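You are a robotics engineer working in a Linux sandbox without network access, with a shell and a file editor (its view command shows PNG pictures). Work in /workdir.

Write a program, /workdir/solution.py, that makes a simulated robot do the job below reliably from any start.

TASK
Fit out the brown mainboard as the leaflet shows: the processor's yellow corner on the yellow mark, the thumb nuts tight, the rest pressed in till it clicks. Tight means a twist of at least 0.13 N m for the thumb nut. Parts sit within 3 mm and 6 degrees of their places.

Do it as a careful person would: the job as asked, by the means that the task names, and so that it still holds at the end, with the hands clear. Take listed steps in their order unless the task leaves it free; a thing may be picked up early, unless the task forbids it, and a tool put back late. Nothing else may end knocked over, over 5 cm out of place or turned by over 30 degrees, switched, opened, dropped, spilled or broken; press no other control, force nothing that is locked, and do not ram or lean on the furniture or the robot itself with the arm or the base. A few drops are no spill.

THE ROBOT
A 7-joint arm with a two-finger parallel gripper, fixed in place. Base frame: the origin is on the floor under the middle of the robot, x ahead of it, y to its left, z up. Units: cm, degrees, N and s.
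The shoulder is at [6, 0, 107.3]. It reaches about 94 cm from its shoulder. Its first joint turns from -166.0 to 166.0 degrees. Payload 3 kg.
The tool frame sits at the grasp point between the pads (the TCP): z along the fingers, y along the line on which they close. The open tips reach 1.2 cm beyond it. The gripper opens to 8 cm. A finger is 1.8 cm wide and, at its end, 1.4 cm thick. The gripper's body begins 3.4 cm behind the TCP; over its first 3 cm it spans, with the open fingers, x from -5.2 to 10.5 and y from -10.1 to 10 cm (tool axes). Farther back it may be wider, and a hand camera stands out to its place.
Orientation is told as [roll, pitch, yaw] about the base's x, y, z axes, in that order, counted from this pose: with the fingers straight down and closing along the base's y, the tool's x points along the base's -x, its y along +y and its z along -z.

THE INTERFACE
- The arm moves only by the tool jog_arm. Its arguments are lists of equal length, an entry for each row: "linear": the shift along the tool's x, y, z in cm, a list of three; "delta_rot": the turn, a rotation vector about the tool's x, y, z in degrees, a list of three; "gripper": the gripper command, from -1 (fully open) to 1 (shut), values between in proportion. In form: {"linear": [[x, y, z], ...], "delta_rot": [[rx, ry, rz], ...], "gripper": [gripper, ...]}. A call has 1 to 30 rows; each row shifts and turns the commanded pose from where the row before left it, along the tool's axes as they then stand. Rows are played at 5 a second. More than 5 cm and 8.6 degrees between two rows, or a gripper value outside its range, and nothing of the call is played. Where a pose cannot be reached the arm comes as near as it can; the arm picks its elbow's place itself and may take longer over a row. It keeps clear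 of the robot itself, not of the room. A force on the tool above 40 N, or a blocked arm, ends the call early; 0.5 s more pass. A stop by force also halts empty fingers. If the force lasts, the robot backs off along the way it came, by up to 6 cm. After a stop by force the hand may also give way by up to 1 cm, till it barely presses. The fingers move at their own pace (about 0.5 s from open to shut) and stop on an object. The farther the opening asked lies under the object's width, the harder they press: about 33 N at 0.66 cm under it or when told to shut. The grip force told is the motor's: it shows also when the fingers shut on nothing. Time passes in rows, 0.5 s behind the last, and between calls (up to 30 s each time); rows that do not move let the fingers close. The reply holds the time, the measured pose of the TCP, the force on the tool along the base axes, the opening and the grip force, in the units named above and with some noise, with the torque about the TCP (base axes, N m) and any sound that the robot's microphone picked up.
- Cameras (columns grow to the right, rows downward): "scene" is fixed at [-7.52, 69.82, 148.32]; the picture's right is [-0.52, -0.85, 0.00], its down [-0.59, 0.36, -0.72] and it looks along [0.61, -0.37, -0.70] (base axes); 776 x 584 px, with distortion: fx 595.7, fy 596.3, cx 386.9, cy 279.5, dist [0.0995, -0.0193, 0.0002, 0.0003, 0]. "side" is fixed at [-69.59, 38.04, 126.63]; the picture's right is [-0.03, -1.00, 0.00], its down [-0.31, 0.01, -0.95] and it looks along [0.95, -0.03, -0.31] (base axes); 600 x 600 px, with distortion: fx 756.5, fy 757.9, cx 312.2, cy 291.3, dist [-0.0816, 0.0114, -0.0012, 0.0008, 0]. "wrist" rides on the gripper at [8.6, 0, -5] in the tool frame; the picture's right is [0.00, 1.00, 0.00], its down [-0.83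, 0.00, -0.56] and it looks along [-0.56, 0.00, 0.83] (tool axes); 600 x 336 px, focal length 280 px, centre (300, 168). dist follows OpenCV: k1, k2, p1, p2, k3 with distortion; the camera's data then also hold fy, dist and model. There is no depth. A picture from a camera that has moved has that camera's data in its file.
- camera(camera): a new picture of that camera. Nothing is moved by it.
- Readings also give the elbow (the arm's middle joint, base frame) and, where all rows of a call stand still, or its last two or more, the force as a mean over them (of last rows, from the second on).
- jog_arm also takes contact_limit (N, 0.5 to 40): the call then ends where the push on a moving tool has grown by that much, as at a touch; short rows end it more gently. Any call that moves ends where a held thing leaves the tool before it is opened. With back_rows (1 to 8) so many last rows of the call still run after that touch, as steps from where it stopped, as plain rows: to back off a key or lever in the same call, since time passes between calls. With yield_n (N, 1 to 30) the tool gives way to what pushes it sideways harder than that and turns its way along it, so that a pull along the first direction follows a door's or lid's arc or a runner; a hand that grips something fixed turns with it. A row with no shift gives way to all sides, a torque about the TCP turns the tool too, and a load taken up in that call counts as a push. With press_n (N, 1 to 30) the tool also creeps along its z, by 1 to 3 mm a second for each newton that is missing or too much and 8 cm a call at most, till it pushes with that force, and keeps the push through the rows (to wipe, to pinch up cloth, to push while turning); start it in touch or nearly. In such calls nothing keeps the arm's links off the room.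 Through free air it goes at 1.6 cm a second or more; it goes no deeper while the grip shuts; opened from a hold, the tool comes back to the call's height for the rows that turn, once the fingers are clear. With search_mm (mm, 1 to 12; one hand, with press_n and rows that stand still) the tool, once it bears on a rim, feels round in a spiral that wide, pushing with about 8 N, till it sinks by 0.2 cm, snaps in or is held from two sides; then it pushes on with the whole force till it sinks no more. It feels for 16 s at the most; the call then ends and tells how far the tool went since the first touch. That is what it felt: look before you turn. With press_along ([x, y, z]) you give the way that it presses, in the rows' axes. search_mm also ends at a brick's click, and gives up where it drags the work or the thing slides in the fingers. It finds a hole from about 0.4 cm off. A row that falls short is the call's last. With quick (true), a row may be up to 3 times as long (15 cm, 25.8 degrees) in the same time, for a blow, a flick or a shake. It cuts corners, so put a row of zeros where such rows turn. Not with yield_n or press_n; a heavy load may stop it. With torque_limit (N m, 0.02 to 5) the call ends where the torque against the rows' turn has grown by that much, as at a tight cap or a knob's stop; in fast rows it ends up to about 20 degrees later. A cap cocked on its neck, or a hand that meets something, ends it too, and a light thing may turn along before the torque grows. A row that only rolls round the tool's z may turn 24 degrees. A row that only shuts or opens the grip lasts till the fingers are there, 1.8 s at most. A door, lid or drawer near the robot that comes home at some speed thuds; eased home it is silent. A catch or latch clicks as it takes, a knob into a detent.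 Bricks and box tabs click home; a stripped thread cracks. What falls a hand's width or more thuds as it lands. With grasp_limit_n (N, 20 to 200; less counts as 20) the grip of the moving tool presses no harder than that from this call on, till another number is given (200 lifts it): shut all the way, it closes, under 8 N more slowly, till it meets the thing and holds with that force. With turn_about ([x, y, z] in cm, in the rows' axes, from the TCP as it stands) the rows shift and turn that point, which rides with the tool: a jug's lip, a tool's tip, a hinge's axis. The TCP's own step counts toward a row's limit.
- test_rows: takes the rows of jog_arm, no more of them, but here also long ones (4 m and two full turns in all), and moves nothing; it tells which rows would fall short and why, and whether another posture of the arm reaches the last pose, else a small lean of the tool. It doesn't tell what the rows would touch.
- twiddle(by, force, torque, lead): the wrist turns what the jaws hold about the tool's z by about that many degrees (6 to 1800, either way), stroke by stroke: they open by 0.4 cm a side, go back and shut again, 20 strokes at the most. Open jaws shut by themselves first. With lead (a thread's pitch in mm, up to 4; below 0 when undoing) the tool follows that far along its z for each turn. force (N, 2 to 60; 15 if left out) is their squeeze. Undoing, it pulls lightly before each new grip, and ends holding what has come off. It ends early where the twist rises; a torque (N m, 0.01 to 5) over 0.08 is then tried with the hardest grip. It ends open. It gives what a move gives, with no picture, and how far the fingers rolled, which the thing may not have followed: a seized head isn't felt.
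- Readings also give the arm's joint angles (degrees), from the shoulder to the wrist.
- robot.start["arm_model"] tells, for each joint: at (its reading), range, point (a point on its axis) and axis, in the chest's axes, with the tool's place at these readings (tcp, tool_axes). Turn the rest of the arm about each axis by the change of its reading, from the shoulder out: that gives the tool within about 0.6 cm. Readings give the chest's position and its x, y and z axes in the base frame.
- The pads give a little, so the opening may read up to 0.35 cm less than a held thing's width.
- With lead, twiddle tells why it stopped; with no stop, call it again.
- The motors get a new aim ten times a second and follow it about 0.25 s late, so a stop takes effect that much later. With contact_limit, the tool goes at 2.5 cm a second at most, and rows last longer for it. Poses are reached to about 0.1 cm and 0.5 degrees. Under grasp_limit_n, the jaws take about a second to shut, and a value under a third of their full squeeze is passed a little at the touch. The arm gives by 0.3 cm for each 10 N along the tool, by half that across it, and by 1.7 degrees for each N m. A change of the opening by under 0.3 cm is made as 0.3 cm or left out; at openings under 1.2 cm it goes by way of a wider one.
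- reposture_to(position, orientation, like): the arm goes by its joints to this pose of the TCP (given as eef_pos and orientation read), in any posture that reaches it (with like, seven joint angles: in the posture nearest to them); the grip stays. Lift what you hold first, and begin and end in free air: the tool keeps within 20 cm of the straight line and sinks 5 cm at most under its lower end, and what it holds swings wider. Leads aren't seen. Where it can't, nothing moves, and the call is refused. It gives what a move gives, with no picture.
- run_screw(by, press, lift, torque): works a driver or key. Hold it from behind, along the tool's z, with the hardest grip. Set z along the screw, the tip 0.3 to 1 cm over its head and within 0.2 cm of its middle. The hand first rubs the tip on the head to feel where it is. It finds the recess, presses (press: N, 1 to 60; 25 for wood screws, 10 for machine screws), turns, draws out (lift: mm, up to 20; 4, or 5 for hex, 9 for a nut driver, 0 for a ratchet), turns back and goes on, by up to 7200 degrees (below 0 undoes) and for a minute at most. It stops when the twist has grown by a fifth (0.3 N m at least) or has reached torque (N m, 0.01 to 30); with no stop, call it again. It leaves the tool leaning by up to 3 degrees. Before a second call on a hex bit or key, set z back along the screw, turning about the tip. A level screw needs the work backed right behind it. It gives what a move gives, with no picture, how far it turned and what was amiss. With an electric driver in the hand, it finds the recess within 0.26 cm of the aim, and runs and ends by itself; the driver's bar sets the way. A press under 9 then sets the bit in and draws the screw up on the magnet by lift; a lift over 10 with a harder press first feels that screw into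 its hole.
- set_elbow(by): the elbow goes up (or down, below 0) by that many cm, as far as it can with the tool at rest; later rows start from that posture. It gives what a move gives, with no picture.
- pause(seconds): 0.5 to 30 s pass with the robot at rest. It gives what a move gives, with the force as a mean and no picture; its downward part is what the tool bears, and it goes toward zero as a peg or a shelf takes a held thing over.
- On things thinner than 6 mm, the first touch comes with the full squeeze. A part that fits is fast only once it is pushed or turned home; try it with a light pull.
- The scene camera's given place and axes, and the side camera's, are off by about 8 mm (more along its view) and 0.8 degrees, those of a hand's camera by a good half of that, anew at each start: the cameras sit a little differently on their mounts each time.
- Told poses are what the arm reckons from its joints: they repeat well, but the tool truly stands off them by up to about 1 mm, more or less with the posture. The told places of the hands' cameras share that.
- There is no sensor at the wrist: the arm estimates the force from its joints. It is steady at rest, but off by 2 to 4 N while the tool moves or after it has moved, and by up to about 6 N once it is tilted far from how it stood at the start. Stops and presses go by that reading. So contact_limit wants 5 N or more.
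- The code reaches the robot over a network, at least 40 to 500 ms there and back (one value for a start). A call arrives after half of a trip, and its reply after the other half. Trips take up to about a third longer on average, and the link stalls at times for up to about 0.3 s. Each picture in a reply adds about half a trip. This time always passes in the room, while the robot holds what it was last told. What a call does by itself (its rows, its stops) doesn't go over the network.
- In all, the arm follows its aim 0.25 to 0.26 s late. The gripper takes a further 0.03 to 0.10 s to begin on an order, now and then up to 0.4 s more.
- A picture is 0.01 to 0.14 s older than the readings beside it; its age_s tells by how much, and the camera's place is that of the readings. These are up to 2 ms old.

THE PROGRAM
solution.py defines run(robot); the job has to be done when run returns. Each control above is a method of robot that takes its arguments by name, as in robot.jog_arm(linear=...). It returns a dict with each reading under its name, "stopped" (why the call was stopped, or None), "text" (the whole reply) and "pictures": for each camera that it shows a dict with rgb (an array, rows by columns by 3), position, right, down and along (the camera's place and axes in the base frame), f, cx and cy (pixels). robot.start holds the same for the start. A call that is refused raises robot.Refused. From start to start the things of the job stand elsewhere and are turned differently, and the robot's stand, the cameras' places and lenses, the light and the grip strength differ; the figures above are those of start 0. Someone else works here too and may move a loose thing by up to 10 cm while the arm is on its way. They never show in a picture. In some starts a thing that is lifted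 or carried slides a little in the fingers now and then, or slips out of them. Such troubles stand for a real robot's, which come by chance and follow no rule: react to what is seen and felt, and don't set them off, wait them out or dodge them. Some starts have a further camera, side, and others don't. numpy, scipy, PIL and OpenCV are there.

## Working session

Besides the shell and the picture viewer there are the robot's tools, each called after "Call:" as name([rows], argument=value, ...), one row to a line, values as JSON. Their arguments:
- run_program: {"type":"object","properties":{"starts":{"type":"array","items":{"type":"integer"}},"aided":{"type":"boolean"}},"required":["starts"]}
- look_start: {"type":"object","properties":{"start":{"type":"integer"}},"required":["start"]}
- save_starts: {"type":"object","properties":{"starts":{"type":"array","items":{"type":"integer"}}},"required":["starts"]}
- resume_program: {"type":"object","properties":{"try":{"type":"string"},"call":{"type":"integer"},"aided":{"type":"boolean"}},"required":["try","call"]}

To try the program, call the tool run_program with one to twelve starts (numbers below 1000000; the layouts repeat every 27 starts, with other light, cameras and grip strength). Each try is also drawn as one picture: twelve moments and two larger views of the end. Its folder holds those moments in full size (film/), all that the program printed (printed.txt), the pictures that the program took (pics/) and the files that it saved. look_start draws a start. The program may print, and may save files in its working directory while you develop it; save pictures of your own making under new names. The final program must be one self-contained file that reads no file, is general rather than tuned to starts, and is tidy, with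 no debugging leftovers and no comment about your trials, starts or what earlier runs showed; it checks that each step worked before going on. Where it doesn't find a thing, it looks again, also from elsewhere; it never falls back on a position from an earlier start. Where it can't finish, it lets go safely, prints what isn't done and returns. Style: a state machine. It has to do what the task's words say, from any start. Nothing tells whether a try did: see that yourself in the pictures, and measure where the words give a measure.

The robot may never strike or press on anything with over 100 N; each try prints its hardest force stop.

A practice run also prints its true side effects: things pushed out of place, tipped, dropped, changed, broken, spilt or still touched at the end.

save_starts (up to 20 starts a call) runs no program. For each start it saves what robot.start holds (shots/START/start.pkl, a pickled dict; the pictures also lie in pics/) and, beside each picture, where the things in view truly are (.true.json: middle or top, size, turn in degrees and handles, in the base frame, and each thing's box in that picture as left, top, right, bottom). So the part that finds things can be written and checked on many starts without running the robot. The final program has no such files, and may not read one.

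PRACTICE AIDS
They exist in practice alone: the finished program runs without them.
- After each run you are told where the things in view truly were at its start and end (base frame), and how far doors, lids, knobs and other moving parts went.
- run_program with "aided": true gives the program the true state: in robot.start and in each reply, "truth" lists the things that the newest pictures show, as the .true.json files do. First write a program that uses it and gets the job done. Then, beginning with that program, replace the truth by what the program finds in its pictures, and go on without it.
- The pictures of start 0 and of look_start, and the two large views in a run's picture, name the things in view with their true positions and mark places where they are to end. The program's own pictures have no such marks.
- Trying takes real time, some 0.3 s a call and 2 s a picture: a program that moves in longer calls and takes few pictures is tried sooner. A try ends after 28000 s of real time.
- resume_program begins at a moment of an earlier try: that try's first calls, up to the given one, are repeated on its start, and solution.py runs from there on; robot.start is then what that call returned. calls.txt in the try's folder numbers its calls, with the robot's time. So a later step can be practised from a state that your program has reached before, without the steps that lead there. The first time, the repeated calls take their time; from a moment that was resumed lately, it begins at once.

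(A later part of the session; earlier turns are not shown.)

```bash
cd /workdir; cat src/a_geom.py src/b_arm.py
```

```text
"""Fit out the mainboard as its leaflet shows.

Lengths are in cm and angles in degrees. A pose is a 4 x 4 matrix. Unless said otherwise, places are
in the board's frame: origin in the middle of the board's top face, y towards its ports, z up.
"""
import dataclasses
import functools
import itertools
import re
from dataclasses import dataclass, field

import cv2
import numpy as np
from scipy.spatial import ConvexHull
from scipy.spatial.distance import cdist
from scipy.spatial.transform import Rotation

cv2.setNumThreads(1)
RANDOM = np.random.default_rng(0)

# ---------------------------------------------------------------------------------------------
# Geometry
# ---------------------------------------------------------------------------------------------

X, Y, Z = np.eye(3)
DOWN = np.diag([-1.0, 1.0, -1.0])       # the tool's axes at orientation [0, 0, 0]
CUBE = Rotation.create_group("O").as_matrix()   # the turns that leave a cube as it is


def unit(v):
    return v / np.maximum(np.linalg.norm(v, axis=-1, keepdims=True), 1e-9)


def turn(vector):
    """The rotation matrix (or matrices) of a rotation vector in degrees."""
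    return Rotation.from_rotvec(np.asarray(vector, float), degrees=True).as_matrix()


def rotvec(matrix):
    return Rotation.from_matrix(matrix).as_rotvec(degrees=True)


def pose(place=(0, 0, 0), axes=np.eye(3)):
    place, axes = np.asarray(place, float), np.asarray(axes, float)
    out = np.zeros(np.broadcast_shapes(place.shape[:-1], axes.shape[:-2]) + (4, 4))
    out[..., :3, :3], out[..., :3, 3], out[..., 3, 3] = axes, place, 1
    return out


def inverse(t):
    return np.linalg.inv(t)


def apply(t, points):
    return np.asarray(points, float) @ t[:3, :3].T + t[:3, 3]


def shifted(t, by):
    return pose(t[..., :3, 3] + by, t[..., :3, :3])


def angle_between(a, b):
    return np.degrees(np.arccos(np.clip(np.sum(unit(a) * unit(b), axis=-1), -1, 1)))


def gap(a, b):
    """The distance and the angle between two poses."""
    return np.linalg.norm(a[:3, 3] - b[:3, 3]), np.linalg.norm(rotvec(a[:3, :3].T @ b[:3, :3]))


def swing(a, b):
    """The shortest turn that takes direction a to direction b, as a rotation vector."""
    return unit(np.cross(a, b)) * angle_between(a, b)[..., None]


def heading(v):
    return np.degrees(np.arctan2(v[..., 1], v[..., 0]))


def tool_axes(yaw, tilt=0.0):
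    """Fingers down and the camera on the -y side, tilted so as to raise the camera, then turned."""
    return turn(Z * (yaw + 90)) @ turn(Y * tilt) @ DOWN


@dataclass
class Boxes:
    """A set of oriented boxes: their poses and half sizes."""
    poses: np.ndarray
    halves: np.ndarray

    @staticmethod
    def of(spans):
        """From rows of (x0, x1, y0, y1, z0, z1)."""
        spans = np.array(spans, float).reshape(-1, 3, 2)
        return Boxes(pose(spans.mean(2)), np.abs(spans[..., 1] - spans[..., 0]) / 2)

    def at(self, t):
        """The boxes moved by one pose, or by each of several."""
        moved = (t.reshape(-1, 1, 4, 4) @ self.poses).reshape(-1, 4, 4)
        return Boxes(moved, np.tile(self.halves, (len(moved) // max(len(self.halves), 1), 1)))

    def __add__(self, other):
        return Boxes(np.concatenate([self.poses, other.poses]), np.concatenate([self.halves, other.halves]))

    def corners(self):
        signs = np.array(list(itertools.product((-1, 1), repeat=3)))
        local = self.halves[:, None] * signs
        return (local @ self.poses[:, :3, :3].transpose(0, 2, 1) + self.poses[:, None, :3, 3]).reshape(-1, 3)

    def grown(self, by):
        return Boxes(self.poses, np.maximum(self.halves + by, 1e-3))

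    def cast(self, origin, rays):
        """For each ray, how many of its lengths away it first meets a box."""
        axes = self.poses[:, :3, :3]
        start = ((origin - self.poses[:, None, :3, 3]) @ axes).astype(np.float32)
        slope = (rays.reshape(-1, 3) @ axes + 1e-9).astype(np.float32)
        middle, half = -start / slope, self.halves[:, None].astype(np.float32) / np.abs(slope)
        near, far = (middle - half).max(2), (middle + half).min(2)
        return np.where((near < far) & (far > 0), near, np.inf).min(0, initial=np.inf).reshape(rays.shape[:-1])

    def room(self, other, most=3.0):
        """For each box, its distance to the other boxes by separating axes; below 0 they overlap."""
        out = np.full(len(self.halves), float(most))
        reach_a, reach_b = ((np.abs(b.poses[:, :3, :3]) @ b.halves[..., None])[..., 0] for b in (self, other))
        apart = np.abs(self.poses[:, None, :3, 3] - other.poses[None, :, :3, 3]) - reach_a[:, None] - reach_b
        i, j = np.nonzero(apart.max(2) < most)
        if len(i):
            a, b = (t[:, :3, :3].transpose(0, 2, 1) for t in (self.poses[i], other.poses[j]))
            crossed = np.cross(a[:, :, None], b[:, None]).reshape(-1, 9, 3)
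            axes = unit(np.concatenate([a, b, crossed], 1))
            between = np.abs(axes @ (self.poses[i, :3, 3] - other.poses[j, :3, 3])[..., None])
            for rows, half in ((a, self.halves[i]), (b, other.halves[j])):
                between = between - np.abs(axes @ rows.transpose(0, 2, 1)) @ half[..., None]
            between = np.where(np.linalg.norm(axes, axis=2) > 0.99, between[..., 0], -np.inf)
            np.minimum.at(out, i, between.max(1))
        return out


# ---------------------------------------------------------------------------------------------
# The arm
# ---------------------------------------------------------------------------------------------

CAMERA_MOUNT = pose([8.62, 0.0, -5.04], np.array([[0, 1, 0], [-0.8268, 0, -0.5626], [-0.5626, 0, 0.8268]]).T)
FULL_OPENING = 8.0
TIP = 1.2                               # how far the finger tips reach beyond the TCP
SHORT = "out of reach"                  # how a reply tells that a row fell short
SIDE_GIVE, AXIAL_GIVE = 0.012, 0.022    # a little less than the arm gives for each newton


def finger_boxes(opening, widest=0.0):
    """The fingers at an opening, or all that they sweep between it and a wider one."""
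    near, far = opening / 2, max(opening, widest) / 2
    return Boxes.of([(-w, w, side * (near + a), side * (far + b), z0, z1) for side in (1, -1)
                     for w, a, b, z0, z1 in ((0.9, 0, 1.4, -0.7, TIP), (1.0, 0.8, 2.0, -1.7, -0.7),
                                             (1.1, 1.2, 2.65, -3.4, -1.7))])


HAND_BOXES = Boxes.of([
    (-2.1, 2.1, -10.2, 10.2, -5.5, -3.4), (-2.7, 2.7, -10.2, 10.2, -10.5, -5.5),      # body
    (-5.25, -2.7, -2.5, 2.5, -8.0, -4.1), (2.7, 8.0, -0.7, 0.7, -9.8, -6.4),          # back block, stalk
    (-4.5, 4.5, -9.0, 4.5, -15.0, -10.5), (-5.0, 5.0, -5.0, 5.0, -27.0, -15.0),       # flange, wrist
]) + Boxes.of([(-1.3, 1.3, -1.3, 1.3, -2.4, 0.0)]).at(CAMERA_MOUNT)


class Kinematics:
    """Inverse kinematics from the arm's model, for many poses at once (base frame)."""

    def __init__(self, start):
        model = start["arm_model"]
        chest = pose(start["chest position"], np.array(start["chest axes"]).T)
        self.at = np.array(model["at"], float)
        self.low, self.high = np.array(model["range"], float).T + [[5], [-5]]
        self.low[3] = 36.0              # straighter than this, the elbow gains no reach
        self.points = apply(chest, model["point"])
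        self.axes = unit(np.array(model["axis"]) @ chest[:3, :3].T)
        self.tool = chest @ pose(model["tcp"], turn(rotvec(np.array(model["tool_axes"]).T)))
        self.shoulder = self.points[0]

    def forward(self, joints):
        """The tool's poses, and each joint's point and axis."""
        t = np.tile(np.eye(4), (len(joints), 1, 1))
        points, axes = [], []
        for k, (point, axis) in enumerate(zip(self.points, self.axes)):
            points.append(t[:, :3, :3] @ point + t[:, :3, 3])
            axes.append(t[:, :3, :3] @ axis)
            r = turn((joints[:, k] - self.at[k])[:, None] * axis)
            t = t @ pose(point - r @ point, r)
        return t @ self.tool, np.stack(points, 1), np.stack(axes, 1)

    def solve(self, tools):
        """Joint angles with the elbow up, whether they reach the poses, and the joints' points."""
        azimuth = heading(tools[:, :3, 3] - self.shoulder)
        roll = (azimuth - split_axes(tools[:, :3, :3])[1] + 225) % 360 - 225
        joints = np.tile([0, 30.0, 0, 100, 0, 50, 0], (len(tools), 1))
        joints[:, 0], joints[:, 6] = azimuth, roll
        for step in range(22):
            reached, points, axes = self.forward(joints)
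            error = np.c_[tools[:, :3, 3] - reached[:, :3, 3],
                          20 * np.radians(rotvec(tools[:, :3, :3] @ reached[:, :3, :3].transpose(0, 2, 1)))]
            jacobian = np.concatenate([np.cross(axes, reached[:, None, :3, 3] - points), 20 * axes], 2)
            jacobian = jacobian * np.array([1, 1, 0.5, 1, 1, 1, 1])[:, None]
            square = jacobian.transpose(0, 2, 1) @ jacobian + np.eye(6) * (20.0 if step < 4 else 0.5)
            change = np.degrees(jacobian @ np.linalg.solve(square, error[..., None]))[..., 0]
            change *= [1, 1, 0.5, 1, 1, 1, 1] / np.maximum(1, np.abs(change).max(1, keepdims=True) / 25)
            joints = np.clip(joints + change, self.low, self.high)
        return joints, np.linalg.norm(error, axis=1) < 0.1, points


def split_axes(axes):
    """Tool axes as a lean from straight down (rotation vector) that follows a yaw."""
    lean = swing(np.broadcast_to(-Z, axes[..., 2].shape), axes[..., 2])
    upright = np.swapaxes(turn(lean), -1, -2) @ axes
    return lean, heading(-upright[..., 0])


class Arm:
    """Moves the tool to poses in the board's frame and keeps the latest readings. Every move is counted
    from the measured pose, so that it also makes up for what the move before it missed."""

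    def __init__(self, robot):
        self.robot = robot
        self.kinematics = Kinematics(robot.start)
        self.frame = np.eye(4)          # the board's frame in the base frame
        self.mount = np.eye(4)          # the true wrist camera in the told one
        self.gains = np.ones(3)         # its white balance
        self.bias = np.zeros(3)         # what the TCP's reading lacks against the camera's
        self.opening = FULL_OPENING
        self.reply = robot.start
        self.clicked = False            # a click has been heard since this was last cleared

    @property
    def tool(self):
        axes = Rotation.from_euler("xyz", self.reply["orientation"], degrees=True).as_matrix() @ DOWN
        return inverse(self.frame) @ pose(np.array(self.reply["eef_pos"]) + self.bias, axes)

    @property
    def shoulder(self):
        return apply(inverse(self.frame), self.kinematics.shoulder)

    @property
    def width(self):
        return self.reply["grip_width"]

    @property
    def force(self):
        return np.array(self.reply["contact_force"]) @ self.frame[:3, :3]

    def call(self, name, **arguments):
        """Returns why the call was stopped or refused, or None."""
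        try:
            self.reply = getattr(self.robot, name)(**arguments)
        except self.robot.Refused as refusal:
            return f"refused: {refusal}"
        self.clicked |= bool(re.search("heard:.*(snap|click)", self.reply["text"]))
        return self.reply["stopped"] or (SHORT if SHORT in self.reply["text"] else None)

    def solve(self, tools):
        joints, reached, points = self.kinematics.solve(self.frame @ tools.reshape(-1, 4, 4))
        return joints, reached, apply(inverse(self.frame), points)

    def line(self, start, end, step=4.5, angle=8.0):
        """Poses from start to end, turning the way that the last joint's range allows."""
        ends = np.array([start, end])
        lean, yaw = split_axes(ends[:, :3, :3])
        if gap(start, end)[1] < 20 and np.linalg.norm((start - end)[:2, 3]) < 8:
            yaw[1] = yaw[0] + (yaw[1] - yaw[0] + 180) % 360 - 180
        else:
            azimuth = heading(ends[:, :3, 3] - self.shoulder)
            azimuth[1] = azimuth[0] + (azimuth[1] - azimuth[0] + 180) % 360 - 180
            rolls = self.solve(ends)[0][:, 6]
            if gap(start, self.tool)[1] < 1:
                rolls[0] = self.reply["joint angles"][6]
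            yaw += 360 * np.round((azimuth - rolls - yaw) / 360)
        turned = 1.12 * np.hypot(np.linalg.norm(lean[1] - lean[0]), yaw[1] - yaw[0])
        count = max(1, int(np.ceil(max(gap(start, end)[0] / step, turned / angle) - 1e-6)))
        s = np.arange(1, count + 1)[:, None] / count
        axes = turn(lean[0] + s * (lean[1] - lean[0])) @ turn(Z * (yaw[0] + s * (yaw[1] - yaw[0]))) @ DOWN
        return list(pose(start[:3, 3] + s * (end[:3, 3] - start[:3, 3]), axes))

    def play(self, poses, openings=None, **options):
        """Runs through the poses, one a row. Returns why the arm stopped early, or None."""
        poses = np.array([self.tool] + poses)
        steps = inverse(poses[:-1]) @ poses[1:]
        commands = np.clip(1 - 2 * np.array(openings or [self.opening] * len(steps)) / FULL_OPENING, -1, 1)
        for rows in np.split(np.arange(len(steps)), range(30, len(steps), 30)):
            stopped = self.call("jog_arm", linear=steps[rows, :3, 3].round(5).tolist(), gripper=commands[rows].tolist(),
                                delta_rot=rotvec(steps[rows, :3, :3]).round(4).tolist(), **options)
            if stopped:
                return stopped
        return None

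    def move(self, end, step=4.5, **options):
        return self.play(self.line(self.tool, end, step) + [end], **options)

    def shift(self, by, step=4.5, **options):
        return self.move(shifted(self.tool, by), step, **options)

    def unwind(self, home):
        """Raises the tool to the height of a pose, and goes there by the joints, into the arm's plain posture."""
        for _ in range(8):
            if self.tool[2, 3] < home[2, 3] - 1:
                self.shift(Z * (home - self.tool)[2, 3])
        if self.tool[2, 3] > home[2, 3] - 8:
            aim = self.frame @ home
            angles = Rotation.from_matrix(aim[:3, :3] @ DOWN.T).as_euler("xyz", degrees=True)
            self.call("reposture_to", position=aim[:3, 3].tolist(), orientation=angles.tolist(),
                      like=self.solve(home)[0][0].tolist())

    def set_fingers(self, opening):
        self.opening = opening
        return self.play([self.tool] * 2)

    def push(self, most):
        """Presses straight down in small steps, giving way sideways, till a click comes or the force is spent."""
        for _ in range(16):
            force = self.force
            if self.clicked or force[2] > most:
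                break
            self.shift(np.r_[SIDE_GIVE * force[:2], -np.clip(0.02 * (most + 3 - force[2]), 0.08, 0.25)])

    def ease(self):
        """Takes the load off the tool, so that it doesn't spring when it lets go."""
        for _ in range(4):
            if np.linalg.norm(self.force) > 6:
                self.shift(self.force * [SIDE_GIVE, SIDE_GIVE, AXIAL_GIVE])

    def look(self):
        """The wrist camera's view. Its told place is finer than the TCP's reading, and sets that right."""
        data = self.robot.camera(camera="wrist")["pictures"]["wrist"]
        self.bias = (told_pose(data) @ inverse(CAMERA_MOUNT))[:3, 3] - self.reply["eef_pos"]
        camera = inverse(self.frame) @ told_pose(data) @ self.mount
        return View(data, camera, self.gains, finger_boxes(self.width).grown(0.1).at(self.tool))


def told_pose(data):
    return pose(data["position"], turn(rotvec(np.array([data["right"], data["down"], data["along"]]).T)))
```

```bash
cd /workdir; cat src/d_things.py
```

```text
# ---------------------------------------------------------------------------------------------
# The board, what stands around it, and the parts
# ---------------------------------------------------------------------------------------------

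MAT, TABLE = -1.6, -3.0                 # heights of the mat and of the table under it
MAT_SPAN = (-41.0, 41.0, -15.5, 16.5)
CORNERS = list(itertools.product((-1, 1), repeat=2))
STUDS = [(5 + 3.9 * a, 2.2 + 3.9 * b) for a, b in CORNERS]


def about(axis, angle):
    return pose(axes=turn(axis * angle))


def slot(x, y, yaw, length, width, wall, end, colour="white"):
    """A slot on the board: its walls, its two ends and its dark groove."""
    a, b = length / 2, width / 2
    solids = [block(0.25 - a, a - 0.25, -b, b, 0, wall, colour), block(-a, 0.25 - a, -b, b, 0, end, colour),
              block(a - 0.25, a, -b, b, 0, end, colour)]
    return [s.at(pose([x, y, 0], turn(Z * yaw))) for s in solids]


BOARD_SOLIDS = [
    block(-12.2, 12.2, -11.3, 11.3, -0.16, 0, "brown"), block(-13.1, 13.1, -12.3, 12.3, MAT, -0.71, "slate"),
    block(2.71, 7.29, -0.48, 4.88, 0, 0.24, "slate"), block(3.33, 6.67, 0.18, 4.22, 0.24, 0.26, "gold"),
    prism([(1.88, -1.25), (2.88, -1.25), (1.88, -0.25)], 0, 0.01, "gold"),
    *slot(4.2, -5.8, 0, 14.2, 0.78, 0.53, 0.85), *slot(4.2, -8.3, 0, 14.2, 0.78, 0.53, 0.85),
    *slot(-5.5, 4.8, 90, 8.9, 0.8, 0.87, 0.87), *slot(-10.8, 7.7, 90, 3.1, 0.8, 0.87, 0.87),
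    *slot(-4.4, -7.8, 0, 2.9, 0.98, 0.75, 0.87, "black"), block(2.4, 7.6, -10.85, -9.95, 0, 1.14, "black"),
    *(rod(11.71 * a, 10.81 * b, 0.31, 0, 0.15, "metal") for a, b in CORNERS),
    *(rod(x, y, 0.45, 0, 1.0, "black") for x, y in STUDS), *(rod(x, y, 0.25, 1.0, 2.03, "metal") for x, y in STUDS),
    block(-0.4, 1.2, 9.3, 11.3, 0, 1.43, "metal"), block(1.8, 3.8, 9.3, 11.3, 0, 2.73, "metal"),
    block(4.5, 6.7, 9.3, 11.3, 0, 1.92, "metal"), block(7.6, 9.2, 9.3, 11.3, 0, 2.93, "metal"),
    block(1.9, 8.5, 7.9, 8.6, 0, 1.0, "slate", "vague"),
]


def bounds_of(solids):
    """The boxes around solids."""
    corners = [np.r_[solid.lower, solid.upper] for solid in solids]
    return Boxes.of([np.c_[c.min(0), c.max(0)].ravel() for c in corners])


def guides(x, y, half_x, half_y, length, height):
    """The corner pieces that guide a part to its place."""
    return [(x + a * (half_x - length), x + a * (half_x + 0.25), y + b * (half_y - length), y + b * (half_y + 0.25),
             0, height) for a, b in CORNERS]


GROUND = Boxes.of([(-90, 90, -17.5, 70, -8, TABLE), (*MAT_SPAN, TABLE, MAT)])
SHEET = Boxes.of([(*MAT_SPAN, MAT - 0.4, MAT - 0.1)])    # the mat as it hides what lies beside it
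HOLDERS = Boxes.of([
    (-20.25, -18.75, -2.0, 7.0, MAT, -0.6), (-20.9, -20.25, -1.0, 6.3, MAT, -0.2),              # graphics card
    (-26.25, -24.75, 0.95, 4.15, MAT, -0.6), (-26.95, -26.05, 4.9, 5.7, MAT, -0.5),             # network card
    (-24.45, -21.55, -10.5, -9.5, MAT, -0.65), (16.6, 19.4, -11.2, -7.8, MAT, -0.85),           # cell, processor
    *((21.8, 36.2, y - 0.35, y + 0.35, MAT, -0.9) for y in (9.3, 13.3)),                        # memory
    *((x - 0.7, x + 0.7, y - 0.65, y + 0.65, MAT, 0.55) for x in (23.05, 34.95) for y in (9.3, 13.3)),
    *((x - 0.25, x + 0.25, -9.75, -9.25, MAT, -0.5) for x in (25, 29, 33, 37)),                 # pegs for the nuts
])
SCENERY = (Boxes.of([(44.0, 74, -15, 4.2, TABLE, -1.4), (17, 27, 21, 34, TABLE, 1.2)])              # tray, mouse
           + Boxes.of([(-27.5, 15.8, 0, 8, 0, 34)]).at(pose([0, 18.2, TABLE], turn(X * -27))))          # leaflet
FURNITURE = HOLDERS + SCENERY + Boxes.of([(-60, 60, 40, 70, TABLE, 40)])    # with all at the back of the table
FIXED = GROUND + FURNITURE
BOARD = Shape(BOARD_SOLIDS, spacing=0.3)
BOARD_BOXES = bounds_of([solid for solid in BOARD_SOLIDS if not 0 < solid.upper[0, 2] < 0.3]) + Boxes.of([
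    *guides(-8.8, -7.2, 1.9, 1.9, 0.8, 0.3), *guides(11.0, 2.2, 0.7, 2.3, 0.4, 0.3),
    *guides(-2.4, 3.0, 1.1, 4.0, 0.5, 0.35), *guides(5.0, 2.2, 1.9, 2.25, 0.75, 0.55)])


def ground_height(points):
    """The height of the board, the mat or the table at places."""
    x, y = points[..., 0], points[..., 1]
    on_mat = (MAT_SPAN[0] < x) & (x < MAT_SPAN[1]) & (MAT_SPAN[2] < y) & (y < MAT_SPAN[3])
    return np.where((np.abs(x) < 12.2) & (np.abs(y) < 11.3), 0.0, np.where(on_mat, MAT, TABLE))


@dataclass
class Hold:
    """A piece of a part that the pads can take between them."""
    axis: int                           # the one across it
    span: tuple
    cost: float = 0.0
    share: float = 0.17                 # of a full bearing, the least that the pads must have
    radius: float = np.inf              # of a round face


@dataclass(eq=False)
class Kind:
    """A kind of part. Its frame is in its middle, and turned like the board's when it is fitted."""
    name: str
    solids: list
    keys: tuple                         # the colours that it is picked out by
    holds: list
    seats: list                         # where its middle belongs
    entry: float                        # how far above its seat it first meets its guides
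    holders: list = field(default_factory=list)
    rests: tuple = ()                   # the directions of its sides that it stands firmly on
    turns: tuple = (Z, 1)               # an axis, and in how many turns about it the part is the same
    two_faced: bool = False             # it is the same upside down
    push: tuple = (0, 0, 0)             # where it is pressed home
    body: Boxes = None                  # what it fills, if not the boxes around its solids

    def __post_init__(self):
        self.shape = Shape(self.solids)
        self.body = self.body or bounds_of(self.solids)
        axis, count = self.turns
        self.twins = pose(axes=turn(axis * np.arange(count)[:, None] * 360 / count))
        if self.two_faced:
            self.twins = np.concatenate([self.twins, self.twins @ about(X, 180)])
        self.outline = self.shape.corners[ConvexHull(self.shape.corners).vertices]
        self.radius = np.linalg.norm(self.outline, axis=1).max()
        self.alike = pose(axes=[r for r in CUBE if cdist(self.outline @ r, self.outline).min(1).max() < 0.2])
        main = bounds_of([solid for solid in self.solids if solid.colour == self.keys[0]]).poses[0]
        self.flips = main @ about(np.eye(3), 180) @ inverse(main)       # half turns that leave its main piece in place

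    def resting(self, place, axes, level):
        """The pose with these axes in which the part's lowest point is on that level."""
        return pose([*place[:2], level - (self.shape.corners @ axes[2]).min()], axes)

    def clearance(self, poses):
        """For each pose, how high the part's lowest point is above the ground."""
        points = self.outline @ np.swapaxes(poses[..., :3, :3], -1, -2) + poses[..., None, :3, 3]
        return (points[..., 2] - ground_height(points)).min(-1)

    def nearest(self, place, like):
        """Of the poses in which the part looks the same, the one nearest to another."""
        twins = place @ self.twins
        return twins[np.argmax(np.sum(twins[:, :3, :3] * like[:3, :3], (1, 2)))]


PROCESSOR = Kind(
    "processor",
    [block(-1.88, 1.88, -2.26, 2.26, -0.2, -0.1, "green"), block(-1.64, 1.64, -1.95, 1.95, -0.1, 0.2, "metal"),
     prism([(-1.62, -1.95), (-0.34, -1.95), (-1.62, -0.7)], 0.2, 0.21, "gold")],
    ("green", "gold"), [Hold(0, (-1.88, 1.88, -1.2, 1.2, -0.25, 0.2)), Hold(1, (-0.9, 0.9, -2.26, 2.26, -0.25, 0.2), 0.2)],
    [(5.0, 2.2, 0.46)], 0.35, holders=[(18.0, -9.5, -0.6)], rests=(-Z,), push=(0, 0, 0.2))
SQUARE_SINK = Kind(
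    "square heat sink", [block(-1.89, 1.89, -1.9, 1.9, -0.71, 0.75, "teal", "finned")],
    ("teal",), [Hold(0, (-1.9, 1.9, -1.9, 1.9, -0.75, 0.75)), Hold(1, (-1.9, 1.9, -1.9, 1.9, -0.75, 0.75), 0.3)],
    [(-8.8, -7.2, 0.75)], 0.35, rests=(-Z, X, Y), turns=(Z, 2), push=(0, 0, 0.75))
NARROW_SINK = Kind(
    "narrow heat sink", [block(-0.69, 0.69, -2.3, 2.3, -0.96, 1.0, "teal", "finned")],
    ("teal",), [Hold(0, (-0.7, 0.7, -2.3, 2.3, -1.0, 1.0)), Hold(1, (-0.7, 0.7, -2.3, 2.3, -1.0, 1.0), 0.5)],
    [(11.0, 2.2, 1.0)], 0.35, rests=(-Z, X), turns=(Z, 2), push=(0, 0, 1.0))
CELL = Kind(
    "coin cell", [rod(0, 0, 1.0, -0.155, 0.155, "metal").at(about(X, 90))],
    ("metal",), [Hold(1, (-1.0, 1.0, -0.16, 0.16, -1.0, 1.0), radius=0.97), Hold(0, (-1.0, 1.0, -0.16, 0.16, -0.15, 0.15), 1.5, 0.3)],
    [(-4.4, -7.8, 1.05)], 0.9, holders=[(-23.0, -10.0, -0.6)], turns=(Y, 8), push=(0, 0, 1.0),
    body=Boxes.of([(-1.0, 1.0, -0.16, 0.16, -0.45, 0.45), (-0.45, 0.45, -0.16, 0.16, -1.0, 1.0)]))
DRIVE = Kind(
    "blue drive",
    [block(-1.09, 1.09, -4.0, 4.0, -0.58, -0.42, "black"), block(-1.08, 1.08, -3.97, 3.25, -0.42, 0.56, "blue"),
     block(-1.0, 1.0, 3.3, 4.0, -0.42, -0.41, "gold")],
    ("blue",), [Hold(0, (-1.1, 1.1, -3.9, 3.2, -0.55, 0.56)), Hold(2, (-1.1, 1.1, -3.9, 3.2, -0.58, 0.56), 0.5),
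                Hold(1, (-1.1, 1.1, -3.97, 3.25, -0.42, 0.56), 0.3)],
    [(-2.4, 3.0, 0.6)], 0.35, rests=(-Z, X, -X, -Y), push=(0, 0, 0.56))
COOLER = Kind(
    "finned cooler",
    [block(-2.8, 2.8, -2.9, 2.9, -1.1, 1.0, "metal", "finned"), block(-1.9, 1.9, -1.9, 1.9, -1.6, -1.1, "metal", "vague"),
     *(rod(3.9 * a, 3.9 * b, 0.72, -1.22, -1.03, "metal") for a, b in CORNERS),
     *(rod(3.9 * a, 3.9 * b, 0.28, -1.03, -1.02, "slate") for a, b in CORNERS),
     *(block(3.0, 5.0, -0.5, 0.5, -1.22, -1.04, "metal").at(about(Z, 45 + 90 * k)) for k in range(4)),
     *(rod(2.4 * a, 2.4 * b, 0.14, 1.0, 1.5, "black") for a, b in CORNERS)],
    ("metal",), [Hold(0, (-2.8, 2.8, -2.2, 2.2, -0.9, 1.0)), Hold(1, (-2.2, 2.2, -2.9, 2.9, -0.9, 1.0), 0.3)],
    [(5.0, 2.2, 2.26)], 1.35, rests=(-Z,), turns=(Z, 2), push=(0, 0, 1.0),
    body=Boxes.of([(-2.8, 2.8, -2.9, 2.9, -1.6, 1.0),
                   *((2.6 * a, 4.6 * a, 2.6 * b, 4.6 * b, -1.25, -1.0) for a, b in CORNERS),
                   *((2.25 * a, 2.55 * a, 2.25 * b, 2.55 * b, 1.0, 1.6) for a, b in CORNERS)]))
NUT = Kind(
    "thumb nut", [rod(0, 0, 0.885, 0.62, 1.85, "gold"), rod(0, 0, 0.465, -1.9, 0.62, "gold")],
    ("gold",), [Hold(0, (-0.87, 0.87, -0.3, 0.3, 0.65, 1.85), 0, 0.6), Hold(0, (-0.46, 0.46, -0.3, 0.3, -1.9, 0.5), 2, 0.7)],
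    [(x, y, 3.13) for x, y in STUDS], 1.1, rests=(-Z, Y), turns=(Z, 24), push=(0, 0, 1.9),
    body=Boxes.of([(-0.85, 0.85, -0.85, 0.85, 0.6, 1.9), (-0.45, 0.45, -0.45, 0.45, -1.9, 0.6)]))
FAN = Kind(
    "orange fan",
    [prism([(-2.7, -2.9), (2.7, -2.9), (2.9, -2.7), (2.9, 2.7), (2.7, 2.9), (-2.7, 2.9), (-2.9, 2.7), (-2.9, -2.7)],
           -0.7, 0.7, "black"), rod(0, 0, 2.4, -0.71, 0.71, "orange", "vague")],
    ("orange",), [Hold(0, (-2.9, 2.9, -2.0, 2.0, -0.7, 0.7))],
    [(5.0, 2.2, 3.96)], 0.65, rests=(-Z, X), turns=(Z, 4), two_faced=True, push=(0, 0, 0.7))
MEMORY = Kind(
    "memory stick",
    [block(-6.5, 6.5, -0.29, 0.29, -0.83, 1.8, "red"), block(-6.65, 6.65, -0.07, 0.07, -1.25, -0.83, "black"),
     block(-6.65, 6.65, -0.07, 0.07, -1.8, -1.25, "gold"), block(-0.5, 5.5, -0.3, -0.29, -0.3, 1.3, "white")],
    ("red",), [Hold(1, (-6.5, 6.5, -0.3, 0.3, -0.8, 1.8))],
    [(4.2, -5.8, 1.85), (4.2, -8.3, 1.85)], 0.9, holders=[(29.0, 9.3, 0.2), (29.0, 13.3, 0.2)], push=(0, 0, 1.8))
GRAPHICS = Kind(
    "graphics card",
    [block(0.69, 0.85, -7.35, 7.23, -2.38, 3.0, "navy"), block(-0.79, 0.69, -6.12, 6.0, -2.02, 2.72, "white"),
     block(-0.85, 0.85, 7.23, 7.35, -2.38, 3.4, "metal"), block(0.69, 0.85, -2.55, 5.75, -3.4, -2.38, "gold"),
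     rod(-0.37, -0.55, 2.08, -0.85, -0.79, "slate").at(about(Y, 90))],
    ("navy", "gold"),
    [Hold(0, (-0.8, 0.85, -5.9, 5.8, -1.9, 2.7)), Hold(2, (-0.7, 0.6, -5.9, 5.8, -2.02, 2.72), 0.5),
     Hold(2, (0.5, 0.85, -7.3, -2.6, -2.38, 3.0), 1.2), Hold(2, (0.5, 0.85, -2.5, 5.7, -3.4, 3.0), 1.2)],
    [(-6.27, 3.2, 3.45)], 0.9, holders=[(-20.27, 0.9, 1.8)], rests=(Y, X, -X), push=(0.3, 1.6, 3.0))
NETWORK = Kind(
    "network card",
    [block(0.59, 0.75, -2.97, 2.83, -1.7, 2.42, "green"), block(-0.21, 0.59, -2.06, 0.33, -0.37, 2.01, "black"),
     block(-0.65, 0.59, 0.85, 2.83, -0.58, 1.02, "metal"), block(-0.74, 0.75, 2.83, 2.95, -1.7, 2.82, "metal"),
     block(0.59, 0.75, -0.97, 1.24, -2.78, -1.7, "gold")],
    ("green",),
    [Hold(0, (-0.21, 0.75, -2.06, 0.33, -0.37, 2.01)), Hold(1, (-0.21, 0.59, -2.06, 2.95, -0.37, 2.01), 0.3),
     Hold(1, (0.4, 0.75, -2.97, 2.95, -1.7, 2.42), 1.2),
     Hold(2, (-0.21, 0.59, -2.06, 0.33, -0.37, 2.01), 0.5), Hold(2, (-0.65, 0.59, 0.85, 2.83, -0.58, 1.02), 0.5),
     Hold(2, (0.4, 0.75, -0.9, 1.2, -2.78, 2.42), 1.2)],
    [(-11.47, 7.57, 2.85)], 0.9, holders=[(-26.17, 2.4, 1.2)], rests=(X, Y), push=(0.67, 0.13, 2.42))

STEPS = [[PROCESSOR], [SQUARE_SINK, NARROW_SINK], [CELL, DRIVE], [COOLER], [NUT], [FAN], [MEMORY],
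         [GRAPHICS, NETWORK]]           # the leaflet's order
KINDS = [kind for step in STEPS for kind in step]


@dataclass(eq=False)
class Part:
    kind: Kind
    pose: np.ndarray = None             # None while it isn't known where it is
    flat: bool = True                   # it rests squarely on the ground or in a holder
    views: list = field(default_factory=list)   # those that it was last found in
    examined: bool = False              # they were taken from near by
    seat: tuple = None                  # the seat that it has been put on
    done: bool = False
    moved_aside: bool = False
    setbacks: int = 0
    failed: list = field(default_factory=list)  # poses of the tool that haven't worked with it

    @property
    def boxes(self):
        return self.kind.body.at(self.pose)


def boxes_of(parts, start=Boxes.of([])):
    return sum((part.boxes for part in parts if part.pose is not None), start)
```

```bash
cd /workdir; cat src/e_plan.py
```

```text
# ---------------------------------------------------------------------------------------------
# Planning: grasps, stops on the way, paths and viewpoints
# ---------------------------------------------------------------------------------------------

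STEEPEST = 62.0                         # how far the fingers may lean from straight down
ROLLS = (0, 7, -7, 14, -14, 21, -21)    # how far askew the pads may meet a part, if they must
HOVER = 4.0                             # how far from a grasp, at least, the hand takes its last look
STOP_COST = 5.0                         # of setting a part down in between


def openings(width, roll=0.0):
    """The openings with which a part of that width is met and is let go."""
    return min(max(width + 1.0 + abs(roll) / 25, 1.6), FULL_OPENING), min(max(width + 0.6, 1.3), FULL_OPENING)


def rolled(angle):
    """A roll of the tool about the pads' middle, so that they meet a part askew and square it as they shut."""
    return pose(0.5 * Z) @ about(X, angle) @ pose(-0.5 * Z)


@dataclass
class Grasps:
    """All ways to hold a kind of part."""
    tools: np.ndarray                   # the tool's poses in the part's frame
    widths: np.ndarray
    costs: np.ndarray
    contacts: np.ndarray                # the middle of where the pads bear
    groups: np.ndarray                  # the same number for grasps that differ only in place


@functools.lru_cache(maxsize=None)
def grasps_of(kind):
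    rows = []
    depths = np.r_[0.3:2.0:0.12, 2.1:4.3:0.3]
    for hold in kind.holds:
        low, high = np.array(hold.span, float).reshape(3, 2).T
        middle, across, plane = (low + high) / 2, np.eye(3)[hold.axis], np.delete(np.eye(3), hold.axis, 0)
        half = plane @ (high - low) / 2
        lines = [(np.arange(n) + 0.5) / n * 2 * h - h for h, n in zip(half, np.clip(half * 24, 9, 60).astype(int))]
        face = np.array(list(itertools.product(*lines)))
        area = 4 * np.prod(half) / len(face)
        face = face[np.linalg.norm(face, axis=1) < hold.radius] @ plane
        enough = np.prod(np.minimum(2 * half, 1.4))
        for angle in np.arange(0, 360 / (kind.turns[1] if across @ kind.turns[0] else 1), 7.5):
            along = turn(across * angle) @ plane[1]
            side = np.cross(across, along)
            offsets = np.linspace(-1, 1, 13) * (np.abs(face @ side).max() + 0.5)
            beside = np.abs(face @ side - offsets[:, None]) < 0.8
            tips = np.where(beside, face @ along, np.inf).min(1)[:, None] + depths
            bears = (beside[:, None] & (np.abs(face @ along - tips[..., None] + 0.9) < 0.8)).reshape(-1, len(face))
            places = (offsets[:, None, None] * side + (tips[..., None] - TIP) * along).reshape(-1, 3)
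            share = np.minimum(bears.sum(1) * area / enough, 1)
            good = share > hold.share
            contacts = bears[good] @ face / bears[good].sum(1, keepdims=True)
            costs = (hold.cost + 2.5 * (1 - share[good]) + 0.8 * np.abs((contacts - places[good]) @ side)
                     + 0.12 * np.linalg.norm((middle + contacts) @ plane.T, axis=1))
            for flip in (1, -1):
                rows.append((pose(middle + places[good], np.array([flip * side, flip * across, along]).T),
                             np.full(good.sum(), (high - low) @ across), costs, middle + contacts,
                             np.full(good.sum(), len(rows))))
    return Grasps(*(np.concatenate(column) for column in zip(*rows)))


def retreat(tools):
    """The way up and out of a grasp, which lies in the plane of the pads."""
    across = tools[..., :3, 1]
    return unit(Z - across * across[..., 2:])


def least_room(boxes, tools, obstacles, most):
    """For each pose of the tool, the room that boxes carried by it have."""
    return boxes.at(tools).room(obstacles, most).reshape(len(tools), -1).min(1)


def arm_cost(arm, tools, obstacles):
    """How awkward poses are for the arm; infinite where it can't reach them or has no room."""
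    joints, reached, points = arm.solve(tools)
    links = np.stack([points[:, 5], (2 * points[:, 5] + points[:, 3]) / 3], 1).reshape(-1, 3)
    room = Boxes(pose(links), np.full((len(links), 3), 6.0)).room(obstacles, 1.0).reshape(-1, 2).min(1)
    spare = np.minimum(joints - arm.kinematics.low, arm.kinematics.high - joints)
    cost = np.maximum(1 - spare / 20, 0) ** 2 @ [1, 1, 1, 3, 1, 1, 1] + 0.3 * ((joints[:, 6] + 45) / 120) ** 2
    cost += np.clip((22 - joints[:, 5]) / 12, 0, 3)     # a straight wrist may turn over
    return np.where(reached & (room > 0), cost, np.inf)


@dataclass
class Stance:
    """Poses that a part is taken from or may be put in, with what stands in the hand's way there."""
    role: str                           # "start", "seat" or "spot"
    poses: np.ndarray
    extra: np.ndarray                   # a cost for each pose
    obstacles: Boxes
    failed: list                        # poses of the tool that are better avoided
    roll: float = 0.0

    def lean_cost(self, kind, grasps, chosen):
        """For each grasp and pose: the cost of how the hand leans; infinite with the fingers in the ground."""
        ups, index = np.unique(np.c_[self.poses[:, 2].round(2), ground_height(self.poses[:, :3, 3])],
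                               axis=0, return_inverse=True)
        tools = grasps.tools[chosen] @ rolled(self.roll)
        side, across, along, height = np.einsum("pj,gjk->kgp", ups[:, :4], tools)
        lean = np.degrees(np.arccos(np.clip(-along, -1, 1)))
        tips = height + TIP * along - 0.9 * np.abs(side) - (grasps.widths[chosen, None] / 2 + 1.4) * np.abs(across)
        ground = np.minimum(ups[:, 4], ups[:, 3] + (kind.shape.corners @ ups[:, :3].T).min(0))
        cost = np.where((lean < STEEPEST) & (tips > ground + 0.05), (lean / 32) ** 2 + 4 * across ** 2, np.inf)
        if self.role == "seat":
            cost += 0.3 * np.linalg.norm((grasps.contacts[chosen] - kind.push)[:, :2], axis=1)[:, None]
        return cost[:, index.ravel()] + self.extra + abs(self.roll) / 3

    def cost(self, arm, kind, grasps, chosen):
        """The whole cost for each grasp and pose, with the room for the hand and the arm's reach."""
        costs = self.lean_cost(kind, grasps, chosen)
        for width in np.unique(grasps.widths[chosen]):
            g, p = np.nonzero(np.isfinite(costs) & (grasps.widths[chosen] == width)[:, None])
            tools = self.poses[p] @ grasps.tools[chosen[g]] @ rolled(self.roll)
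            fingers = finger_boxes(width, openings(width, self.roll)[self.role != "start"])
            for boxes, least, ample, lifts in ((fingers, 0.05, 0.35, (0, 1.2)), (HAND_BOXES, 0.3, 1.3, (0, 3))):
                if len(g):
                    room = np.min([least_room(boxes, shifted(tools, lift * retreat(tools)), self.obstacles, ample)
                                   for lift in lifts], 0)
                    costs[g, p] += np.where(room < least, np.inf, 1.5 * (1 - room / ample) ** 2)
                    g, p, tools = (a[room >= least] for a in (g, p, tools))
            if len(g):
                costs[g, p] += arm_cost(arm, tools, self.obstacles)
            for failed in self.failed:
                unlike = np.linalg.norm((tools - failed)[:, :3] * [3, 3, 3, 0.7], axis=(1, 2))
                costs[g, p] += 2.5 * np.exp(-unlike ** 2)
        return costs


@dataclass
class Move:
    """One pick and place."""
    cost: float
    grasp: np.ndarray = None            # the tool in the part's frame
    width: float = 0.0
    start: np.ndarray = None
    end: np.ndarray = None
    role: str = ""
    roll: float = 0.0

    @property
    def tool(self):
        """Where the tool takes the part."""
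        return self.start @ self.grasp @ rolled(self.roll)


def costs_of(moves):
    return np.array([move.cost for move in moves])


def link(arm, kind, first, second):
    """The cheapest moves from one stance to another: a list with one for each pose of either."""
    grasps = grasps_of(kind)
    every = np.arange(len(grasps.costs))
    plain = grasps.costs + sum(s.lean_cost(kind, grasps, every).min(1, initial=np.inf) for s in (first, second))
    order = every[np.isfinite(plain)]
    order = order[np.lexsort((plain[order], grasps.groups[order]))]
    rank = np.arange(len(order)) - np.searchsorted(grasps.groups[order], grasps.groups[order])
    order = order[np.argsort(plain[order] + 0.2 * np.sqrt(rank))]
    moves = [[Move(np.inf)] * len(s.poses) for s in (first, second)]
    few, many = sorted((first, second), key=lambda s: len(s.poses))
    best, work, size = np.inf, 0, int(np.clip(3000 / max(len(many.poses), 1), 20, 150))
    for chosen in np.split(order, range(size, len(order), size)):
        if not len(chosen) or best < plain[chosen].min() + 0.4 or work > 12000:
            break
        clear = np.zeros(len(chosen), bool)
        for width in np.unique(grasps.widths[chosen]):
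            same = grasps.widths[chosen] == width
            hand = finger_boxes(width + 0.1, openings(width)[0]) + HAND_BOXES.grown(0.25)
            clear[same] = least_room(hand, grasps.tools[chosen[same]], kind.body, 0.1) > 0.01
        chosen = chosen[clear]
        near = few.cost(arm, kind, grasps, chosen)
        work += near.size / 5
        chosen, near = chosen[np.isfinite(near).any(1)], near[np.isfinite(near).any(1)]
        if not len(chosen):
            continue
        far = many.cost(arm, kind, grasps, chosen)
        work += far.size
        tables = (near, far) if few is first else (far, near)
        for side, table in enumerate(tables):
            totals = table + (grasps.costs[chosen] + tables[1 - side].min(1))[:, None]
            for p, g in enumerate(totals.argmin(0)):
                if totals[g, p] < moves[side][p].cost:
                    a, b = (p, tables[1][g].argmin()) if side == 0 else (tables[0][g].argmin(), p)
                    moves[side][p] = Move(totals[g, p], grasps.tools[chosen[g]], grasps.widths[chosen[g]],
                                          first.poses[a], second.poses[b], second.role, first.roll)
                    best = min(best, totals[g, p])
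    return moves


@dataclass
class Planner:
    """Plans the moves of one part among the others."""
    arm: Arm
    part: Part
    others: list
    board: np.ndarray                   # the board's pose
    aside: bool = False                 # the part is only to be put out of the way

    def __post_init__(self):
        self.kind = self.part.kind
        self.standing = boxes_of(self.others, FURNITURE + BOARD_BOXES.at(self.board))
        self.obstacles = self.standing + GROUND

    def stance_at(self, role, places):
        """The stance of those given places that no loose part lies over."""
        free = []
        for place in places:
            over = [other for other in self.others if other.pose is not None and other.seat is None
                    and (role == "seat" or other.pose[2, 3] > place[2, 3])]
            rising = shifted(np.array([place] * 3), np.outer([0.3, 1.5, 3], Z))
            if least_room(self.kind.body, rising, boxes_of(over), 1).min() > -0.08:
                free.append(place)
        poses = (np.reshape(free, (-1, 1, 4, 4)) @ self.kind.twins).reshape(-1, 4, 4)
        turned = 3 - np.sum(poses[:, :3, :3] * self.part.pose[:3, :3], (1, 2))
        return Stance(role, poses, 0.1 * turned * (self.kind is COOLER), self.obstacles, self.part.failed)

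    def spots(self, rest):
        """The stance of free spots on the mat, or on the table beside it, where the part can stand on that side."""
        kind = self.kind
        axes = turn(swing(rest, -Z))
        spots = np.array([(x, y) for x in np.r_[-53:-16:2.0, 17:38:2.0] for y in np.arange(-13, 12, 2.0)])
        poses = np.array([[kind.resting(spot, turn(Z * yaw) @ axes, level) for yaw in range(0, 360, 30)]
                          for spot, level in zip(spots, ground_height(spots))])
        corners = np.einsum("syij,cj->syci", poses[..., :2, :3], kind.body.corners()) + poses[..., None, :2, 3]
        level = np.all((ground_height(corners) == ground_height(spots)[:, None, None]) & (corners[..., 1] > MAT_SPAN[2]), 2)
        room = least_room(kind.body, poses.reshape(-1, 4, 4), self.standing, 4).reshape(level.shape)
        away = np.linalg.norm(spots - self.part.pose[:2, 3], axis=1)
        cost = (0.15 * np.abs(away - 14) if self.aside else 0.03 * away) + 0.8 * (ground_height(spots) < MAT)
        cost = np.where(level & (room > 1.0), cost[:, None] + 0.25 * (4 - room), np.inf)
        score, kept = np.minimum(cost, 5).mean(1) - 0.6 * (spots[:, 1] < -12), []
        while len(kept) < 8 and score.min() < 4.3:
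            kept.append(np.argmin(score))
            score[np.linalg.norm(spots - spots[kept[-1]], axis=1) < 6] = np.inf
        good = np.isfinite(cost[kept])
        poses = poses[kept][good]
        height = poses[:, 2, 3] - ground_height(poses[:, :3, 3])
        return Stance("spot", poses, cost[kept][good] + 2 * height * self.aside, self.obstacles, self.part.failed)

    def put_down(self, grasp, width):
        """The best pose to put the part down in, held as it is: where it came from, or a free spot."""
        held = Grasps(grasp[None], np.array([width]), np.zeros(1), np.zeros((1, 3)), np.zeros(1))
        back = Stance("spot", self.part.pose[None], np.array([0.0 if self.part.flat else 6.0]), self.obstacles, [])
        stances = [back] + [stance for stance in map(self.spots, self.kind.rests) if len(stance.poses)]
        costs = np.concatenate([stance.cost(self.arm, self.kind, held, np.arange(1))[0] for stance in stances])
        return np.concatenate([stance.poses for stance in stances])[costs.argmin()]

    def next_move(self, seats):
        """The part's next move towards one of the seats, by way of up to two stops. Its cost is that of the whole way."""
        arm, kind = self.arm, self.kind
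        start = self.stance_at("start", [self.part.pose])
        last = dataclasses.replace(self, others=[]) if self.aside else self
        goal = last.stance_at("seat", [self.board @ pose(seat) for seat in seats])

        @functools.cache
        def stops():
            """The stances for stops, each with the cost of the way on from its poses."""
            found = [self.spots(rest) for rest in kind.rests]
            return [(stop, costs_of(link(arm, kind, stop, goal)[0])) for stop in found if len(stop.poses)]

        @functools.cache
        def longer_way(k):
            """The cost of the way on from the poses of a stop, by one more stop."""
            first = stops()[k][0]
            ways = [costs_of(link(arm, kind, first, second)[0]) + STOP_COST + onward.min()
                    for second, onward in stops() if second is not first and np.isfinite(onward).any()]
            return np.min(ways + [stops()[k][1]], 0)

        best = Move(np.inf)
        for start.roll in ROLLS if len(start.poses) and len(goal.poses) else ():
            if not self.aside:
                best = min(link(arm, kind, start, goal)[0] + [best], key=lambda move: move.cost)
            for k, (stop, onward) in enumerate(stops() if best.cost > STOP_COST + 4.5 else ()):
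                moves = link(arm, kind, start, stop)[1]
                costs = costs_of(moves) + STOP_COST
                if np.isfinite(costs).any() and not np.isfinite(costs + onward).any():
                    onward = longer_way(k)
                costs += 0.3 * np.minimum(onward, 50) if self.aside else onward
                if costs.min() < best.cost:
                    best = dataclasses.replace(moves[costs.argmin()], cost=costs.min())
            if np.isfinite(best.cost) and start.roll <= 0:
                break
        return best


def way_out(arm, tool, part, obstacles):
    """The shift that takes the open hand clear of a part: back along the fingers if there is room, else up."""
    lengths = np.arange(0.5, 12.1, 0.5)
    hand = HAND_BOXES + finger_boxes(arm.opening)
    around = obstacles + part
    enough = min(least_room(hand, tool[None], around, 1)[0], 0.25) - 0.1
    for way in (-tool[:3, 2], unit(retreat(tool) - tool[:3, 2]), retreat(tool)):
        tools = shifted(np.array([tool] * len(lengths)), np.outer(lengths, way))
        clear = (least_room(finger_boxes(0, arm.opening), tools, part, 1) > 0.9) & (lengths >= HOVER)
        count = np.argmax(clear) + 1 if clear.any() else len(lengths)
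        if least_room(hand, tools[:count], around, 1).min() > enough and arm.solve(tools[count - 1])[1][0]:
            break
    return way * lengths[count - 1]


def route(arm, end, obstacles, load=None):
    """Poses that take the hand, and the boxes that it carries, over the obstacles to a pose; or None."""
    start = arm.tool
    boxes = HAND_BOXES + finger_boxes(min(arm.width, arm.opening) if load is None else arm.width, arm.opening)
    boxes = boxes if load is None else boxes + load
    needed = np.clip(least_room(boxes, np.array([start, end]), obstacles, 1).min() - 0.1, 0.3, 0.9)
    lowest = min(start[2, 3], end[2, 3])
    for detour in (0.0, 12.0, 24.0):
        for height in lowest + np.array([0, 1.5, 3, 5, 7.5, 10, 14, 19]):
            points = [shifted(t, Z * max(height - t[2, 3], 0)) for t in (start, end)]
            if detour:
                middle = arm.line(*points, 1.0, 2.0)
                middle = middle[len(middle) // 2]
                inward = (arm.shoulder - middle[:3, 3]) * [1, 1, 0]
                points.insert(1, shifted(middle, unit(inward) * detour * np.sign(np.linalg.norm(inward) - 50)))
            over = np.array([p for a, b in zip(points, points[1:]) for p in arm.line(a, b, 1.5, 4.0)])
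            from_ends = np.min([np.linalg.norm(over[:, :2, 3] - t[:2, 3], axis=1) for t in (start, end)], 0)
            wanted = np.minimum((needed if height == lowest else 1.0) + 0.15 * from_ends, 1.8)
            if np.any(least_room(boxes, over, obstacles, 2) < wanted):
                continue
            points = [start] + points + [end]
            path = [p for a, b in zip(points, points[1:]) if max(gap(a, b)) > 1e-6 for p in arm.line(a, b) + [b]]
            if not path or np.isfinite(arm_cost(arm, np.array(path[len(path) // 6:]), obstacles)).all():
                return path + [end]
    return None


def upright_over(arm, point, opening, obstacles):
    """The pose of the tool, fingers down and the TCP at a point, that has the most room; None if none has any."""
    tools = pose(point, np.array([tool_axes(yaw) for yaw in range(0, 360, 15)]))
    room = least_room(HAND_BOXES + finger_boxes(opening), tools, obstacles, 1)
    costs = np.where(room > 0.05, arm_cost(arm, tools, obstacles) - room, np.inf)
    return tools[costs.argmin()] if np.isfinite(costs.min()) else None


def viewpoint(arm, target, distance, obstacles, yaw=None, tilt=0.0, others=()):
    """A pose of the tool, as near as may be to the wished one, from which the camera sees the target
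    from another side than the other views do. None if there is none."""
    present = split_axes(arm.tool[:3, :3])[1] - 90
    wishes = np.array(list(itertools.product(np.arange(-180, 180, 22.5), (0, 12, 24, -12, -24, -36), (0, 2.5, 5, 9))))
    cost = np.abs(wishes) @ [1 / (150 if yaw is None else 45), 1 / 15, 1 / 3]
    wishes += [present if yaw is None else yaw, tilt, distance]
    axes = np.array([tool_axes(*wish[:2]) for wish in wishes]) @ CAMERA_MOUNT[:3, :3]
    eyes = target - axes[:, :, 2] * wishes[:, 2:]
    tools = pose(eyes, axes) @ inverse(CAMERA_MOUNT)
    for view in others:
        cost += np.maximum(55 - angle_between(eyes - target, view.eye - target), 0) / 12
    cost += 4 * (obstacles.cast(target + 0.8 * Z, eyes - target) < 1)
    for chosen in np.array_split(np.argsort(cost), 8):
        room = least_room(HAND_BOXES + finger_boxes(arm.opening), tools[chosen], obstacles, 1.5)
        total = cost[chosen] + np.where(room > 1.4, arm_cost(arm, tools[chosen], obstacles), np.inf)
        if np.isfinite(total).any():
            return tools[chosen[total.argmin()]]
    return None
```

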